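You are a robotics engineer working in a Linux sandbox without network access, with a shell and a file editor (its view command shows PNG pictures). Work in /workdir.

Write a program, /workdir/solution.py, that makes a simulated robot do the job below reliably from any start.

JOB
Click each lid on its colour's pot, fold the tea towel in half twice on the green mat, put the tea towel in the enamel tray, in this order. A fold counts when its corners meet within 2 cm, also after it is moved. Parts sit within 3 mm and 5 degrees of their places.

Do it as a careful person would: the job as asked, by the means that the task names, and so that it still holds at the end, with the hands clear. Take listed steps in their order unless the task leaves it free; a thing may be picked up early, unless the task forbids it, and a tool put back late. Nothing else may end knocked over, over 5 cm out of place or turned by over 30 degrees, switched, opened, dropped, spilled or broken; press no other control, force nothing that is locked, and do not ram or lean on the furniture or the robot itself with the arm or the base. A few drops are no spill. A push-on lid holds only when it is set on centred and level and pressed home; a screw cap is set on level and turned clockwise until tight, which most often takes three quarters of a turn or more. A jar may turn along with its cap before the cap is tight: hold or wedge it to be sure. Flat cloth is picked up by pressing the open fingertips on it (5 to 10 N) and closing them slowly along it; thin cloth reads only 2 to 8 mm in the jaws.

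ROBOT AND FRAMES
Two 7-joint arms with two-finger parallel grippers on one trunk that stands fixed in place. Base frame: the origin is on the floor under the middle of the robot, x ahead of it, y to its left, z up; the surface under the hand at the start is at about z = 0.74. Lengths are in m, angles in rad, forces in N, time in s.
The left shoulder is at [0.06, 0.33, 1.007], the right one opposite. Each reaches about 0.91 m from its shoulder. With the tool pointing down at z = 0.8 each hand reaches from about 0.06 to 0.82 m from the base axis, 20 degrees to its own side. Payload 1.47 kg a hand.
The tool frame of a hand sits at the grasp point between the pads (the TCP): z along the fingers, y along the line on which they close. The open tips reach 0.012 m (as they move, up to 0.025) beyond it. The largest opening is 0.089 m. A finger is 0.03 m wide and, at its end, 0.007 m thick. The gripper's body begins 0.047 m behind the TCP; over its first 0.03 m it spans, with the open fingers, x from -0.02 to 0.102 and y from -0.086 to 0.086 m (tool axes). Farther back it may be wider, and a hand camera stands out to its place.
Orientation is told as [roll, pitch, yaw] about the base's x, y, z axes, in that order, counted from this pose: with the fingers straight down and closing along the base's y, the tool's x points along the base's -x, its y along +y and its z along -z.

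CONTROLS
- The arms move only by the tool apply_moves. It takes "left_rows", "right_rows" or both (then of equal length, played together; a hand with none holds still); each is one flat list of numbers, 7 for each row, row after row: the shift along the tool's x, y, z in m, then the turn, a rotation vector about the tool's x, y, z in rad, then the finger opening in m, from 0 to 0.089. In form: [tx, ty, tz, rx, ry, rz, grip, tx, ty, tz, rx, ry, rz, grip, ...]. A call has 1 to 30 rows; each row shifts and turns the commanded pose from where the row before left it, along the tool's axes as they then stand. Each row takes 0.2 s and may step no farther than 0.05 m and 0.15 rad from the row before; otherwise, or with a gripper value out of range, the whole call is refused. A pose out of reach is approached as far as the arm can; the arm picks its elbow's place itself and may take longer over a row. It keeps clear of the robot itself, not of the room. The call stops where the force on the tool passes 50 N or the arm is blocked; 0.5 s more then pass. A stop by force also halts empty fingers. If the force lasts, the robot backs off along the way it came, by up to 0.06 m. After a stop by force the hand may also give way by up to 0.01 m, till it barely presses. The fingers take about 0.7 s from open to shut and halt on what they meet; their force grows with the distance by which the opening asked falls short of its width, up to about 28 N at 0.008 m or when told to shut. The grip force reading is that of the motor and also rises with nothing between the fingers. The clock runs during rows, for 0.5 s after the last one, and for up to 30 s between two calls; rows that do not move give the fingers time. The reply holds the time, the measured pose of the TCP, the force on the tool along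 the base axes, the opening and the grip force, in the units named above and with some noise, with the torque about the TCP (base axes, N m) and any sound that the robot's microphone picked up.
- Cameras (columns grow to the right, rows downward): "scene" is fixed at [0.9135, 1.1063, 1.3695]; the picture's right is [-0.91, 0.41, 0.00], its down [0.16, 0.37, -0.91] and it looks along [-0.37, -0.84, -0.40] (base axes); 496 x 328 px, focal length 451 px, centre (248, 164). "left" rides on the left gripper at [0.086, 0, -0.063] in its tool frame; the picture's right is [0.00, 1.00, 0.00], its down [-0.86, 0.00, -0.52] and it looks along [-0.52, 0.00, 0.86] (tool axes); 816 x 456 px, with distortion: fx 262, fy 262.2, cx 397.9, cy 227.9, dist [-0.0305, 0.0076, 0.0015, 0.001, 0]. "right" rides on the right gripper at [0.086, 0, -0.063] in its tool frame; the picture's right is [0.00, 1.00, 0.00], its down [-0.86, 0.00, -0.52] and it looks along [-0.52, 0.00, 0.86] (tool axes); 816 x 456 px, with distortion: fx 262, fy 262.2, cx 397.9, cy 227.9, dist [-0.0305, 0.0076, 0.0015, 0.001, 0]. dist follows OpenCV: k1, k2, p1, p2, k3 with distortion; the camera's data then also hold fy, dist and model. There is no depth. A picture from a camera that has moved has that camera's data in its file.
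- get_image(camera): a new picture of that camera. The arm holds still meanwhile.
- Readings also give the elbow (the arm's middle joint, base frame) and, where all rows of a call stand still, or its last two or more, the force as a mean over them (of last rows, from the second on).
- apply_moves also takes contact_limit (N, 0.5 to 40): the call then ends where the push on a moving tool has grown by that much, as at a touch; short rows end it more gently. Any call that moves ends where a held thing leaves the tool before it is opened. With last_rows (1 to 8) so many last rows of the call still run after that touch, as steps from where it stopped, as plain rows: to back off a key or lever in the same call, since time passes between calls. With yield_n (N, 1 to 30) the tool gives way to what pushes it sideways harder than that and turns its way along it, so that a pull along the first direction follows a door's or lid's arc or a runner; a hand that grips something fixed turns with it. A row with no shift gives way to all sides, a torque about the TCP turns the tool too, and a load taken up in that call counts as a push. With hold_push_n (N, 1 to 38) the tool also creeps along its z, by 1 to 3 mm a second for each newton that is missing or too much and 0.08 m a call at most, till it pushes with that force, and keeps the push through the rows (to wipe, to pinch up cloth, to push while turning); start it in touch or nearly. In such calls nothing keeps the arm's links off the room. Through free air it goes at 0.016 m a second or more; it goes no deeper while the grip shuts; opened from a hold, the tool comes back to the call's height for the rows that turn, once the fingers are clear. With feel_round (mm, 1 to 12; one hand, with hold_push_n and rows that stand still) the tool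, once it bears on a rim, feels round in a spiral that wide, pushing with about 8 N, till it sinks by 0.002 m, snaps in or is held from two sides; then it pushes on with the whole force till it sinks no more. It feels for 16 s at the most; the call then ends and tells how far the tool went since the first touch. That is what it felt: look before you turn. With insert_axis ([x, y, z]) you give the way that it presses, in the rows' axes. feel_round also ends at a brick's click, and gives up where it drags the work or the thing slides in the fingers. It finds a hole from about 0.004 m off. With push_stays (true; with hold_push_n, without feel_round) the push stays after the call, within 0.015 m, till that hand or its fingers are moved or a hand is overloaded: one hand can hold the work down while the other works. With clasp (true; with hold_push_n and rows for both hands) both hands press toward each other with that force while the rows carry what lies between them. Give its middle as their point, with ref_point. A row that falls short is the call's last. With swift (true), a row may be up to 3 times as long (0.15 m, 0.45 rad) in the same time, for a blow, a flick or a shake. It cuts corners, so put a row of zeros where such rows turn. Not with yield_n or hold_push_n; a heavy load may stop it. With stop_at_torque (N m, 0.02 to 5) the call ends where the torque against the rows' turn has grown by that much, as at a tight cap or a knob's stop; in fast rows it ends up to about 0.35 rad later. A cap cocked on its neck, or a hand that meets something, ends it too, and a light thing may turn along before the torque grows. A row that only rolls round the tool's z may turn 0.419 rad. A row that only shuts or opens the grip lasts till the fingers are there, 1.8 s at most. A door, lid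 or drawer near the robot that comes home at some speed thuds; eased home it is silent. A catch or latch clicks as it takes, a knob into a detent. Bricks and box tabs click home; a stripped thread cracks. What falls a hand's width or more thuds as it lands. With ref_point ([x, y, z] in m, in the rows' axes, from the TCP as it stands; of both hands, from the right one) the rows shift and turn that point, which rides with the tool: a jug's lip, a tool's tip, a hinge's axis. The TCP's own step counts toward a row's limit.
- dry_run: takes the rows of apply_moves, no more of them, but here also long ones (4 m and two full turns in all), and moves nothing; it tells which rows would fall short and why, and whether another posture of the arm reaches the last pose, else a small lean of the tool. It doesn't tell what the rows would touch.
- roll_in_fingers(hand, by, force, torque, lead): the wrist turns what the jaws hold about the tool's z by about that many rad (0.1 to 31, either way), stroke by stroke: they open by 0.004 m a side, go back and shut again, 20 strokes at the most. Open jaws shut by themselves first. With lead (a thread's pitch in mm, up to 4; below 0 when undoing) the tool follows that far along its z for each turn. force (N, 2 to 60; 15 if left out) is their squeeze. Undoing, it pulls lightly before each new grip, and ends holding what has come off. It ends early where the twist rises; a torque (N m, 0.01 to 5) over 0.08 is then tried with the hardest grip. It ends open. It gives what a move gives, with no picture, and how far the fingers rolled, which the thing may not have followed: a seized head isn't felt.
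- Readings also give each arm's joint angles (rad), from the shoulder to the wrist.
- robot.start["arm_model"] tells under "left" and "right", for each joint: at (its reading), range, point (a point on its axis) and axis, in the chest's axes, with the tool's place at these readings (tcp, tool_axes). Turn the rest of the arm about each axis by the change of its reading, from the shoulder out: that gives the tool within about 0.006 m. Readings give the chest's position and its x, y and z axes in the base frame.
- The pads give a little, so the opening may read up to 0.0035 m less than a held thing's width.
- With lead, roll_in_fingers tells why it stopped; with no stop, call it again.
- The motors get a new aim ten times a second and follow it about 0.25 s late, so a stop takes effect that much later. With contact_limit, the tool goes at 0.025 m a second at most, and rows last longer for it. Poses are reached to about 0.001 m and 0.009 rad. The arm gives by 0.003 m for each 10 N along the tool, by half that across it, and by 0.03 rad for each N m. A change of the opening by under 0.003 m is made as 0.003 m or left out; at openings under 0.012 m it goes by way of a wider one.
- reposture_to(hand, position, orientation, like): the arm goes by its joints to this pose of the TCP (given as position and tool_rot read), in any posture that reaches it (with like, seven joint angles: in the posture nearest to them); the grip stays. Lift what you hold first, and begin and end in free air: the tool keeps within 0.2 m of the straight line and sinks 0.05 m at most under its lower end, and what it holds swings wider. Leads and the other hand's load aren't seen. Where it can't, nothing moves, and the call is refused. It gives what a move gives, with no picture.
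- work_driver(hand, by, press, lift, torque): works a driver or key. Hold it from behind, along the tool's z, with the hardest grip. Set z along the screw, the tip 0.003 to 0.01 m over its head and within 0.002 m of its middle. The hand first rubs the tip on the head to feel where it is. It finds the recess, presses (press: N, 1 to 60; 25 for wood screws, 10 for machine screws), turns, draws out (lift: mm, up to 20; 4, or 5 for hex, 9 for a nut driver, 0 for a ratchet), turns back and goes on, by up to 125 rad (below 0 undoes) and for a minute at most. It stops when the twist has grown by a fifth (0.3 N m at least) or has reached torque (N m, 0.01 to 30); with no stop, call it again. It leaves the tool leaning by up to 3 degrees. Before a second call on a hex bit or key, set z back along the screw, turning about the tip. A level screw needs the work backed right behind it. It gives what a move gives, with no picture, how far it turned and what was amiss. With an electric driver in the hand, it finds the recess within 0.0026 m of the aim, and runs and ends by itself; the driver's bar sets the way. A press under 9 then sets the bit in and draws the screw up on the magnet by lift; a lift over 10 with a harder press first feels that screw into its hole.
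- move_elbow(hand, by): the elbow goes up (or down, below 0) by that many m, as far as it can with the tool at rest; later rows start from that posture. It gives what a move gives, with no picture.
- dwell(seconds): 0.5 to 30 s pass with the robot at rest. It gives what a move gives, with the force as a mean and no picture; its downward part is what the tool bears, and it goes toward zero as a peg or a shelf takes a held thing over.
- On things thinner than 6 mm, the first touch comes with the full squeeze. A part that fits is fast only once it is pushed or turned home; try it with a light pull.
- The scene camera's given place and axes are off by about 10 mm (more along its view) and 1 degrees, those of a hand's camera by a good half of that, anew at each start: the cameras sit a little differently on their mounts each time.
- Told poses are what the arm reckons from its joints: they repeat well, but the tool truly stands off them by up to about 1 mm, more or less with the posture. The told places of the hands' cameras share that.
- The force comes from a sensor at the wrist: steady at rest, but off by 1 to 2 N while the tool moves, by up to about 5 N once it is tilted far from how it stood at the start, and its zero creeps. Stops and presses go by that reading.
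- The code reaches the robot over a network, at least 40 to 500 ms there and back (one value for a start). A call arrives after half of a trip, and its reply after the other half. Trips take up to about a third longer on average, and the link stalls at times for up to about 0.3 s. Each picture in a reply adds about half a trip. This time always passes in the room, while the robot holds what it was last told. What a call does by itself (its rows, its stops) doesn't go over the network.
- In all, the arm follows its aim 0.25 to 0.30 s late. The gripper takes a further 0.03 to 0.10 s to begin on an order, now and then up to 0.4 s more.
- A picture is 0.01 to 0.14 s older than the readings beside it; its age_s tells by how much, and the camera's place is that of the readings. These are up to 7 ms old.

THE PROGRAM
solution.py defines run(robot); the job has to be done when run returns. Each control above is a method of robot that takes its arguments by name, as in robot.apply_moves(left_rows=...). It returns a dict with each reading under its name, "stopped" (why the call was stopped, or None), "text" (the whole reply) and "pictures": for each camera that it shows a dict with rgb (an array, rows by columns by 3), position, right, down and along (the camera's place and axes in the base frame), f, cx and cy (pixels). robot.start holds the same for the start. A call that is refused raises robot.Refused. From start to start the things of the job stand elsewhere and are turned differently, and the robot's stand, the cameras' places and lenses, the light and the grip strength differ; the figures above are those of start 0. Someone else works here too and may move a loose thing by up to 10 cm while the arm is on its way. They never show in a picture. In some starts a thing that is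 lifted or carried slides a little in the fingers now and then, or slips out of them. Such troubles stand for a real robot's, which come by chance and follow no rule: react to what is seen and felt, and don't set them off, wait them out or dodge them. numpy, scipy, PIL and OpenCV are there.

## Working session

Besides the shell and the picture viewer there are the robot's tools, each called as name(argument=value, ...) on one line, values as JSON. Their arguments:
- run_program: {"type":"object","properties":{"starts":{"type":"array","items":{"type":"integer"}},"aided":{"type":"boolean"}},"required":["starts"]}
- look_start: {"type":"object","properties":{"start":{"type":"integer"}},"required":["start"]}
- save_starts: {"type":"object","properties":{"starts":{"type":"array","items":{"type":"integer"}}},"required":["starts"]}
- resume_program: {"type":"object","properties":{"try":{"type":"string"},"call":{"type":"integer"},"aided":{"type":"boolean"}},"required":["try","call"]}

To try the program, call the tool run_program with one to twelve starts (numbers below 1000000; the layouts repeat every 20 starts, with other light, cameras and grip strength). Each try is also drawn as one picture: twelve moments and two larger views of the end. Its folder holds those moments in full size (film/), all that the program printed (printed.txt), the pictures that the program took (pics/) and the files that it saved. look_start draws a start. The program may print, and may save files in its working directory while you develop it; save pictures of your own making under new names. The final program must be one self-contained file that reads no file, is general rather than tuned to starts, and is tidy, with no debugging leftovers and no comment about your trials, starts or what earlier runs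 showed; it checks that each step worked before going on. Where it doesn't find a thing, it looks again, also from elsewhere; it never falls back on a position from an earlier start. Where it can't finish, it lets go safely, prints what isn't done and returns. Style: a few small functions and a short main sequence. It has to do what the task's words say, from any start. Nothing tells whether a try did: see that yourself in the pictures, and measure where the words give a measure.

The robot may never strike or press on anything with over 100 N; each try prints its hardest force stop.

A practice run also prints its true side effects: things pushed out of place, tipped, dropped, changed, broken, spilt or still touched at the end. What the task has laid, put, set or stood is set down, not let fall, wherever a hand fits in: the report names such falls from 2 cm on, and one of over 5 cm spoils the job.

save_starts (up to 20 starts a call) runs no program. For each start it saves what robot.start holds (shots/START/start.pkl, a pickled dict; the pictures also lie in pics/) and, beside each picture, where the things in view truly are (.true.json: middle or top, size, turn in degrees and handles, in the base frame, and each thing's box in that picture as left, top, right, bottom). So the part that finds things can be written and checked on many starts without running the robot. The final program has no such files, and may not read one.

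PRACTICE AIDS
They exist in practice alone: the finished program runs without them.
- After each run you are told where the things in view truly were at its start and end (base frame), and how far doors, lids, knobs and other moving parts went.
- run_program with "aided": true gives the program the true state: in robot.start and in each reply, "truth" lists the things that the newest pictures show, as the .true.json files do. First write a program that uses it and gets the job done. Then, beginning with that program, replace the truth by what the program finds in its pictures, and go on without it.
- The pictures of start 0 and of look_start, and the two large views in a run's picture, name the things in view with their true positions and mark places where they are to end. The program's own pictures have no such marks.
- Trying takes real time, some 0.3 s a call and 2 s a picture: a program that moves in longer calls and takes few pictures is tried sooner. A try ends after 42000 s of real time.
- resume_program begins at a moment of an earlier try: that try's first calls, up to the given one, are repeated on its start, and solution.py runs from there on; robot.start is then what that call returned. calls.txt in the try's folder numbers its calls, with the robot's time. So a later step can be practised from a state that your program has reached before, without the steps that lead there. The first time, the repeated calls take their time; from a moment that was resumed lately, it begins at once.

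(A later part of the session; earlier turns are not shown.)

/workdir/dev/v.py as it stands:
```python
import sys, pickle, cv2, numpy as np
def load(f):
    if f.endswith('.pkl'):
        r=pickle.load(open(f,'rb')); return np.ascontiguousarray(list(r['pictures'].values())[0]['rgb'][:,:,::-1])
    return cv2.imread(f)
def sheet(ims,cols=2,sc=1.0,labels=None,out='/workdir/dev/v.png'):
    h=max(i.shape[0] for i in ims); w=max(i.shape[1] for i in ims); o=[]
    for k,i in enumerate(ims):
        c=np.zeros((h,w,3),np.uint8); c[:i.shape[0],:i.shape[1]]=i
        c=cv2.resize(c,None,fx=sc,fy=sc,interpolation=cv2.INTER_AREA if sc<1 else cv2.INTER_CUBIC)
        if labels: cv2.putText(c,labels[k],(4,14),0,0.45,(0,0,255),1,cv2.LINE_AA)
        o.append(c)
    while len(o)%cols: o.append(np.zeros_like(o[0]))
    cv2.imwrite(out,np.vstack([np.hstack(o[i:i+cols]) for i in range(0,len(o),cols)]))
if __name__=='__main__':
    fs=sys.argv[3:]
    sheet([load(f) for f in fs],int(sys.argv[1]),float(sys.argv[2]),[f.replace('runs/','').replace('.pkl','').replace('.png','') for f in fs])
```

View /workdir/dev/v.png

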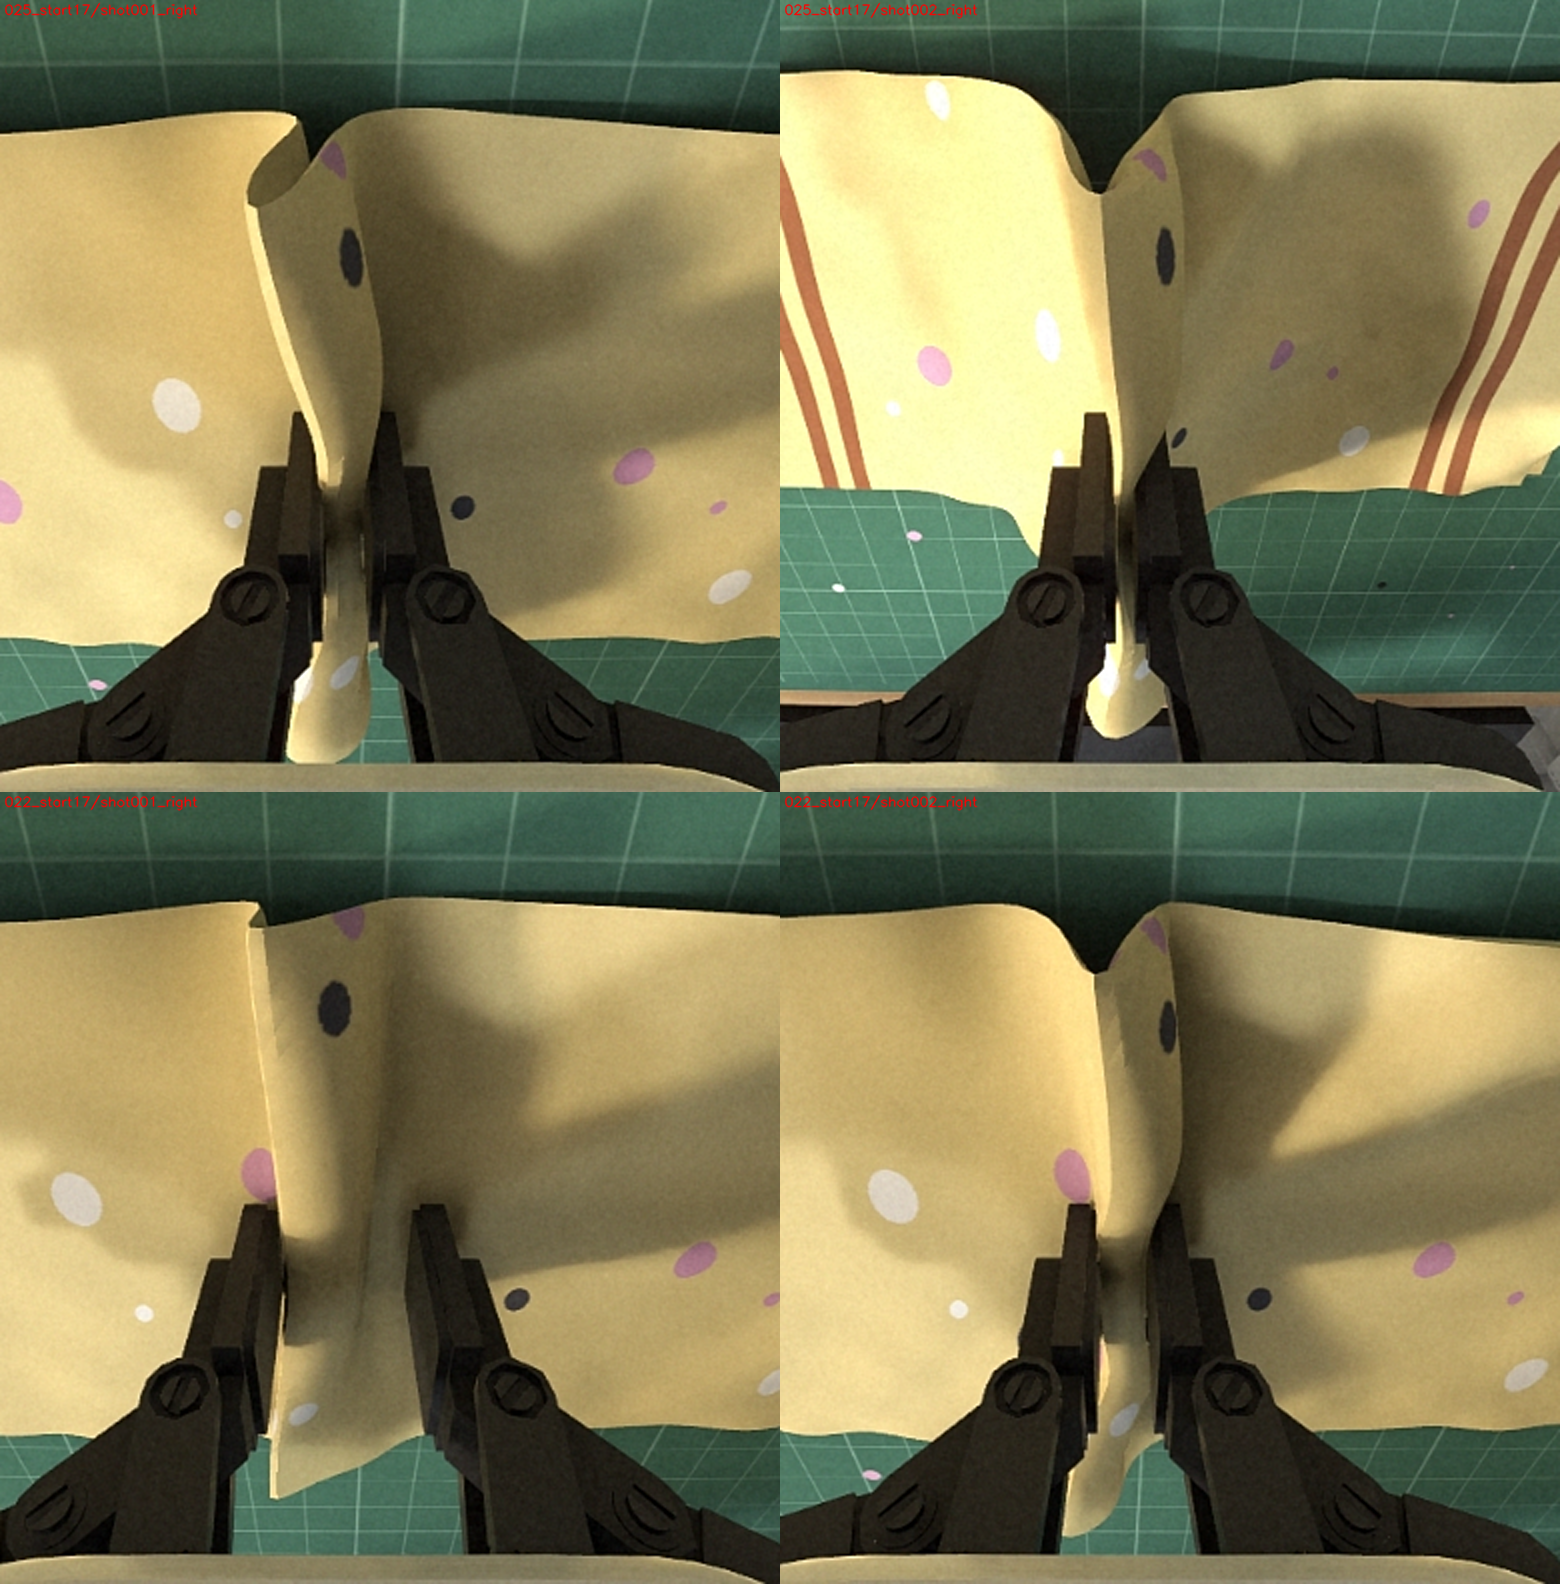

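```bash
cd /workdir; python3 - <<'EOF'
import pickle,glob
for f in sorted(glob.glob('runs/01[89]*/shot*.pkl')+glob.glob('runs/02[1-6]*/shot*.pkl')):
    r=pickle.load(open(f,'rb')); T=[t for t in r['truth'] if t['name']=='tea towel']
    if T: T=T[0]; print(f[5:-4],'top',T['top_z'],T['centre'],T['own_corners'])
EOF
ls runs/026_start17 runs/026_start17/film; python3 dev/v.py 3 1.0 runs/026_start17/film/*.png
```

```text
018_start17/shot001_right top 0.753 [0.499, -0.205, 0.741] [[0.348, 0.009, 0.748], [0.347, -0.407, 0.741], [0.652, -0.426, 0.742], [0.655, 0.008, 0.741]]
018_start17/shot002_left top 0.755 [0.51, -0.205, 0.741] [[0.357, 0.009, 0.75], [0.356, -0.412, 0.741], [0.641, -0.409, 0.741], [0.643, -0.009, 0.74]]
018_start17/shot003_right top 0.755 [0.51, -0.205, 0.741] [[0.357, 0.009, 0.75], [0.356, -0.412, 0.741], [0.641, -0.409, 0.741], [0.643, -0.009, 0.74]]
018_start17/shot004_left top 0.785 [0.516, -0.195, 0.743] [[0.366, 0.02, 0.751], [0.362, -0.402, 0.741], [0.667, -0.412, 0.743], [0.644, -0.004, 0.768]]
018_start17/shot005_right top 0.785 [0.516, -0.195, 0.743] [[0.366, 0.02, 0.751], [0.362, -0.402, 0.741], [0.667, -0.412, 0.743], [0.644, -0.004, 0.768]]
018_start17/shot006_left top 0.751 [0.516, -0.195, 0.741] [[0.366, 0.02, 0.751], [0.362, -0.402, 0.741], [0.669, -0.417, 0.742], [0.669, 0.02, 0.741]]
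018_start17/shot007_right top 0.751 [0.516, -0.195, 0.741] [[0.366, 0.02, 0.751], [0.362, -0.402, 0.741], [0.669, -0.417, 0.742], [0.669, 0.02, 0.741]]
018_start17/shot008_left top 0.751 [0.516, -0.195, 0.741] [[0.366, 0.02, 0.751], [0.362, -0.402, 0.741], [0.669, -0.416, 0.742], [0.67, 0.02, 0.741]]
018_start17/shot009_right top 0.751 [0.516, -0.195, 0.741] [[0.366, 0.02, 0.751], [0.362, -0.402, 0.741], [0.669, -0.416, 0.742], [0.67, 0.02, 0.741]]
019_start17/shot001_right top 0.753 [0.499, -0.205, 0.741] [[0.348, 0.009, 0.748], [0.347, -0.407, 0.741], [0.652, -0.426, 0.742], [0.655, 0.008, 0.741]]
019_start17/shot002_right top 0.753 [0.499, -0.205, 0.741] [[0.348, 0.009, 0.748], [0.347, -0.407, 0.741], [0.652, -0.426, 0.742], [0.655, 0.008, 0.741]]
019_start17/shot003_right top 0.749 [0.499, -0.206, 0.741] [[0.348, 0.009, 0.748], [0.337, -0.418, 0.741], [0.652, -0.426, 0.743], [0.655, 0.008, 0.741]]
019_start17/shot004_left top 0.75 [0.512, -0.188, 0.741] [[0.363, 0.03, 0.75], [0.349, -0.4, 0.741], [0.663, -0.41, 0.743], [0.665, 0.019, 0.741]]
019_start17/shot005_left top 0.75 [0.512, -0.188, 0.741] [[0.363, 0.03, 0.75], [0.349, -0.4, 0.741], [0.663, -0.41, 0.743], [0.665, 0.019, 0.741]]
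019_start17/shot006_left top 0.75 [0.513, -0.187, 0.741] [[0.364, 0.03, 0.75], [0.349, -0.399, 0.741], [0.664, -0.41, 0.743], [0.675, 0.027, 0.741]]
021_start17/shot001_right top 0.753 [0.499, -0.205, 0.741] [[0.348, 0.009, 0.748], [0.347, -0.407, 0.741], [0.652, -0.426, 0.742], [0.655, 0.008, 0.741]]
021_start17/shot002_right top 0.746 [0.5, -0.205, 0.741] [[0.344, 0.017, 0.741], [0.338, -0.416, 0.741], [0.652, -0.426, 0.742], [0.658, 0.01, 0.741]]
021_start17/shot003_right top 0.755 [0.451, -0.2, 0.742] [[0.374, 0.021, 0.743], [0.376, -0.415, 0.741], [0.382, -0.421, 0.741], [0.379, 0.017, 0.741]]
021_start17/shot004_right top 0.756 [0.453, -0.203, 0.743] [[0.375, 0.013, 0.743], [0.383, -0.413, 0.742], [0.389, -0.422, 0.741], [0.379, 0.01, 0.741]]
022_start17/shot001_right top 0.763 [0.453, -0.198, 0.743] [[0.375, 0.007, 0.743], [0.379, -0.399, 0.741], [0.385, -0.405, 0.741], [0.38, 0.003, 0.741]]
022_start17/shot002_right top 0.775 [0.453, -0.198, 0.744] [[0.376, -0.001, 0.743], [0.379, -0.39, 0.742], [0.386, -0.398, 0.741], [0.38, -0.004, 0.741]]
022_start17/shot003_right top 0.818 [0.449, -0.203, 0.754] [[0.366, -0.025, 0.741], [0.377, -0.384, 0.742], [0.386, -0.4, 0.741], [0.381, -0.013, 0.742]]
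023_start17/shot001_right top 0.774 [0.453, -0.199, 0.744] [[0.376, -0.001, 0.743], [0.377, -0.39, 0.742], [0.383, -0.399, 0.741], [0.38, -0.005, 0.741]]
023_start17/shot002_right top 0.816 [0.449, -0.208, 0.754] [[0.368, -0.028, 0.742], [0.376, -0.389, 0.742], [0.384, -0.403, 0.741], [0.381, -0.017, 0.742]]
024_start17/shot001_right top 0.774 [0.451, -0.199, 0.743] [[0.373, 0.003, 0.743], [0.376, -0.397, 0.742], [0.382, -0.406, 0.741], [0.378, 0.004, 0.742]]
024_start17/shot002_right top 0.815 [0.446, -0.196, 0.753] [[0.364, -0.009, 0.741], [0.372, -0.376, 0.741], [0.385, -0.404, 0.741], [0.381, 0.006, 0.742]]
025_start17/shot001_right top 0.78 [0.452, -0.199, 0.745] [[0.375, -0.015, 0.743], [0.377, -0.382, 0.741], [0.383, -0.389, 0.741], [0.379, -0.019, 0.741]]
025_start17/shot002_right top 0.835 [0.45, -0.204, 0.763] [[0.375, -0.043, 0.743], [0.377, -0.364, 0.741], [0.382, -0.371, 0.741], [0.38, -0.046, 0.741]]
026_start17/shot001_right top 0.755 [0.451, -0.2, 0.742] [[0.374, 0.021, 0.743], [0.376, -0.415, 0.741], [0.382, -0.421, 0.741], [0.379, 0.017, 0.741]]
026_start17/shot002_right top 0.771 [0.483, -0.025, 0.744] [[0.415, -0.122, 0.741], [0.397, -0.123, 0.741], [0.401, -0.14, 0.741], [0.426, -0.13, 0.741]]
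026_start17/shot003_right top 0.771 [0.483, -0.025, 0.744] [[0.415, -0.122, 0.741], [0.397, -0.123, 0.741], [0.401, -0.14, 0.741], [0.426, -0.13, 0.741]]
026_start17/shot004_left top 0.789 [0.493, 0.276, 0.76] [[0.425, 0.148, 0.754], [0.428, 0.228, 0.759], [0.448, 0.159, 0.757], [0.433, 0.143, 0.755]]
runs/026_start17:
calls.txt
film
film.png
log.txt
pics
printed.txt
shot001_right.pkl
shot002_right.pkl
shot003_right.pkl
shot004_left.pkl
solution.py

runs/026_start17/film:
00_172s.png
01_172s.png
02_191s.png
03_191s.png
04_203s.png
05_203s.png
06_217s.png
07_217s.png
08_229s.png
09_229s.png
10_234s.png
11_234s.png
```

View /workdir/dev/v.png

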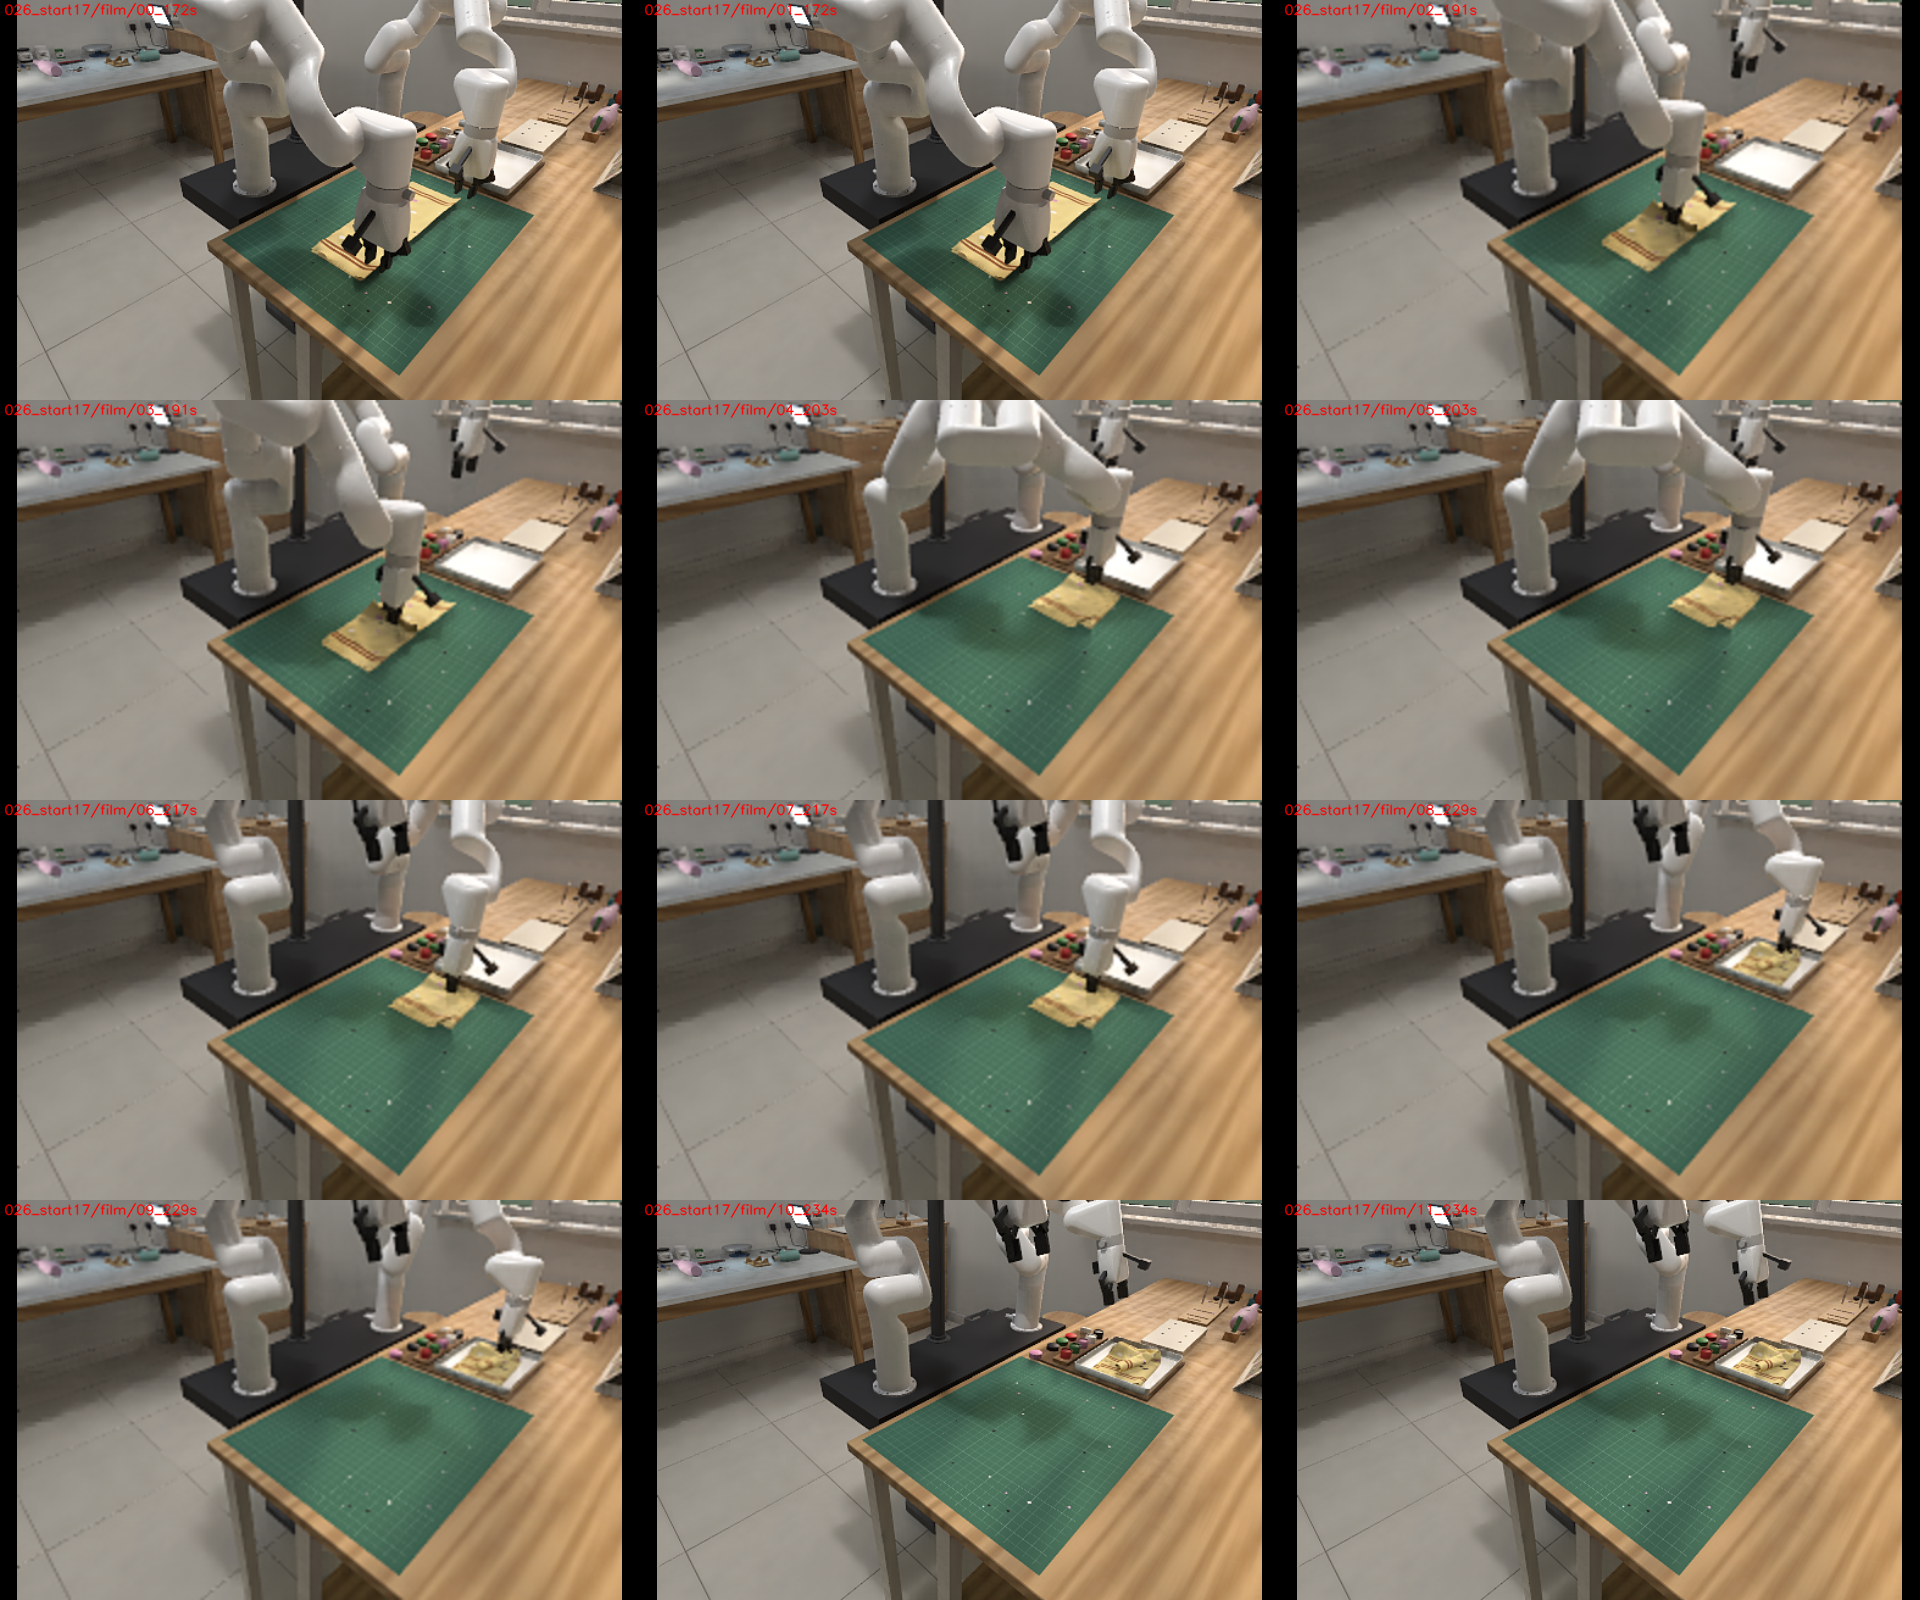

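```bash
cd /workdir; ls; ls src dev; wc -l src/*; cat src/0_head.py src/1_arms.py
```

```text
dev
pics
runs
shots
solution.py
src
start0
dev:
build.sh
cal0.py
crop.py
e1.py
e10.py
e2.py
e3.py
e4.py
e5.py
e6.py
e7.py
e8.py
e9.py
kin.py
lg.sh
lib0.py
lib1.py
lib2.py
lock
m_left.png
m_right.png
m_scene.png
m_towel.py
mk.sh
mont.py
rounds.py
sl.py
src_017
sum.sh
swap.py
t_cal.py
t_col.py
t_lid.py
t_pair.py
t_tow.py
t_tow2.py
t_z.py
t_zoom.py
v.png
v.py
v1.png
v2.png
vis.py
vis2.py
vis3.py
wrap.py
x1.py
x_base.py
xmk.sh

src:
0_head.py
1_arms.py
2_sight.py
4_towel_sight.py
6_towel.py
   42 src/0_head.py
  117 src/1_arms.py
  137 src/2_sight.py
  139 src/4_towel_sight.py
  259 src/6_towel.py
  694 total
"""Clicks the lids on their pots, folds the tea towel twice on the mat and lays it in the tray."""
from collections import namedtuple

import cv2
import numpy as np
from numpy.linalg import norm
from scipy.optimize import least_squares
from scipy.spatial.transform import Rotation as Rot

PI = np.pi
TABLE = 0.74
MAT_HALF = np.array([0.25, 0.32])
SIDE = {'left': 1, 'right': -1}
HANDS = tuple(SIDE)
OPEN = 0.089


class Unfinished(Exception):
    """A step that could not be done."""


def unit(v):
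    v = np.asarray(v, float)
    return v / np.maximum(norm(v, axis=-1, keepdims=True), 1e-9)


def heading(v):
    return np.arctan2(v[1], v[0])


def towards(angle):
    return np.array([np.cos(angle), np.sin(angle)])


def across(v):
    return np.array([-v[1], v[0]])


def bell(error, width):
    return np.exp(-(error / width) ** 2)


# ---------------------------------------------------------------- arms
# A pose is [x, y, z, yaw, lean x, lean y]; the lean swings the fingertips out from straight down.

def tool_axes(yaw, lean):
    turn = Rot.from_rotvec([lean[1], -lean[0], 0]) * Rot.from_rotvec([0, 0, yaw])
    return turn.as_matrix() @ np.diag([-1.0, 1.0, -1.0])


def from_shoulder(hand, xy):
    return np.asarray(xy[:2]) - [0.06, 0.33 * SIDE[hand]]


def needed_lean(hand, xy, z, way=None):
    """The least lean, outward or else along the line 'way', with which the hand reaches this point."""
    out = from_shoulder(hand, xy)
    way = unit(out) if way is None or abs(way @ unit(out)) < 0.4 else way * np.sign(way @ out)
    for lean in np.arange(0, 1.5, 0.02):
        axis = np.r_[way * np.sin(lean), -np.cos(lean)]
        wrist = np.r_[out, z - 1.007] - 0.247 * axis
        if np.hypot(norm(np.cross(wrist, axis)) - 0.076, wrist @ axis) < 0.635:
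            break
    return way * lean


def at(hand, xy, z, yaw, lean=None):
    """The pose whose fingertips stand where those of an upright tool at (xy, z) would."""
    lean = needed_lean(hand, xy, z) if lean is None else lean
    return np.r_[np.r_[xy[:2], z] - 0.024 * (tool_axes(yaw, lean)[:, 2] + [0, 0, 1]), yaw, lean]


def touching(hand, xy, z, yaw, onward=(0, 0)):
    """Like 'at', but with both fingertips level and their lowest edges on the spot, even farther onward."""
    lean = needed_lean(hand, xy + onward, z, towards(yaw))
    edge = 0.015 * lean / max(norm(lean), 0.1)
    return at(hand, xy + edge, z + 0.015 * np.sin(norm(lean)), yaw, lean)


def camera_over(xy, height, yaw, tip=0.35):
    """The pose that puts the hand's camera that high above a point of the table."""
    lean = -towards(yaw) * tip
    return np.r_[np.r_[xy, TABLE + height] - tool_axes(yaw, lean) @ [0.086, 0, -0.063], yaw, lean]


def yaw_closing_along(hand, angle, xy, later_turn=0.0):
    """The yaw that closes the jaws along this angle and leaves the wrist most room."""
    easiest = heading(from_shoulder(hand, xy)) / 2 + SIDE[hand] * PI - later_turn / 2
    return easiest + (angle - easiest) % PI - PI / 2


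def row(a, b, grip):
    first, second = tool_axes(a[3], a[4:]), tool_axes(b[3], b[4:])
    return [*(first.T @ (b[:3] - a[:3])), *Rot.from_matrix(first.T @ second).as_rotvec(), grip]


class Rig:
    """The robot, its latest readings and what is known of the cameras and the mat."""

    def __init__(self, robot):
        self.robot, self.last = robot, robot.start
        self.grip = {hand: OPEN for hand in HANDS}
        self.mount = {hand: np.zeros(6) for hand in HANDS}
        self.mat = None
        self.free_edge = -1     # the towel's edge that was laid down first: -1 near, 1 far

    def pose(self, hand):
        turn = Rot.from_euler('xyz', self.last[hand + '_tool_rot'])
        place, along = self.last[hand + '_position'], turn.apply([0, 0, -1])
        lean = unit(along[:2]) * np.arctan2(norm(along[:2]), -along[2])
        yaw = heading((Rot.from_rotvec([-lean[1], lean[0], 0]) * turn).apply([1, 0, 0]))
        wrist = heading(from_shoulder(hand, place)) + SIDE[hand] * (PI + self.last[hand + '_joint angles'][6])
        return np.r_[place, yaw + 2 * PI * np.round((wrist - yaw) / (2 * PI)), lean]

    def nudged(self, hand, x=0.0, y=0.0, z=0.0):
        """The pose that has the fingertips so far from where they are."""
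        pose = self.pose(hand)
        place = pose[:3] + 0.024 * (tool_axes(pose[3], pose[4:])[:, 2] + [0, 0, 1]) + [x, y, z]
        return at(hand, place, place[2], pose[3])

    def gap(self, hand):
        return self.last[hand + '_finger_gap']

    def holds(self, *hands):
        return all(self.grip[hand] == 0 and 0.001 < self.gap(hand) < 0.018 for hand in hands)

    def play(self, rows, **options):
        """Plays rows for one or both hands; tells whether all of them ran."""
        for k in range(0, max(map(len, rows.values())), 30):
            flat = {hand + '_rows': np.ravel(rows[hand][k:k + 30]).tolist() for hand in rows}
            self.last = self.robot.apply_moves(**flat, **options)
            if self.last['stopped']:
                return False
        return True

    def go(self, ways, grip=None, step=0.048, swift=False, **options):
        """Moves hands through poses ({hand: [pose, ...]}), in step with each other."""
        turn = 0.138
        if swift:
            step, turn, options = 0.12, 0.38, dict(options, swift=True)
        if grip is not None:
            self.grip.update(dict.fromkeys(ways, grip))
        paths = {hand: [self.pose(hand)] for hand in ways}
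        for aims in zip(*ways.values()):
            legs = [aim - paths[hand][-1] for hand, aim in zip(ways, aims)]
            count = int(max(max(norm(leg[:3]) / step, norm(leg[3:]) / turn) for leg in legs)) + 1
            for hand, aim in zip(ways, aims):
                paths[hand] += list(np.linspace(paths[hand][-1], aim, count + 1)[1:])
        rows = {hand: [row(a, b, self.grip[hand]) for a, b in zip(path, path[1:])] for hand, path in paths.items()}
        return self.play(rows, **options)

    def fingers(self, hands, gaps):
        self.grip.update(dict.fromkeys(hands, gaps[-1]))
        return self.play({hand: [[0] * 6 + [gap] for gap in gaps] for hand in hands})

    def view(self, hand):
        return View(self.robot.get_image(camera=hand)['pictures'][hand], self.mount[hand])
```

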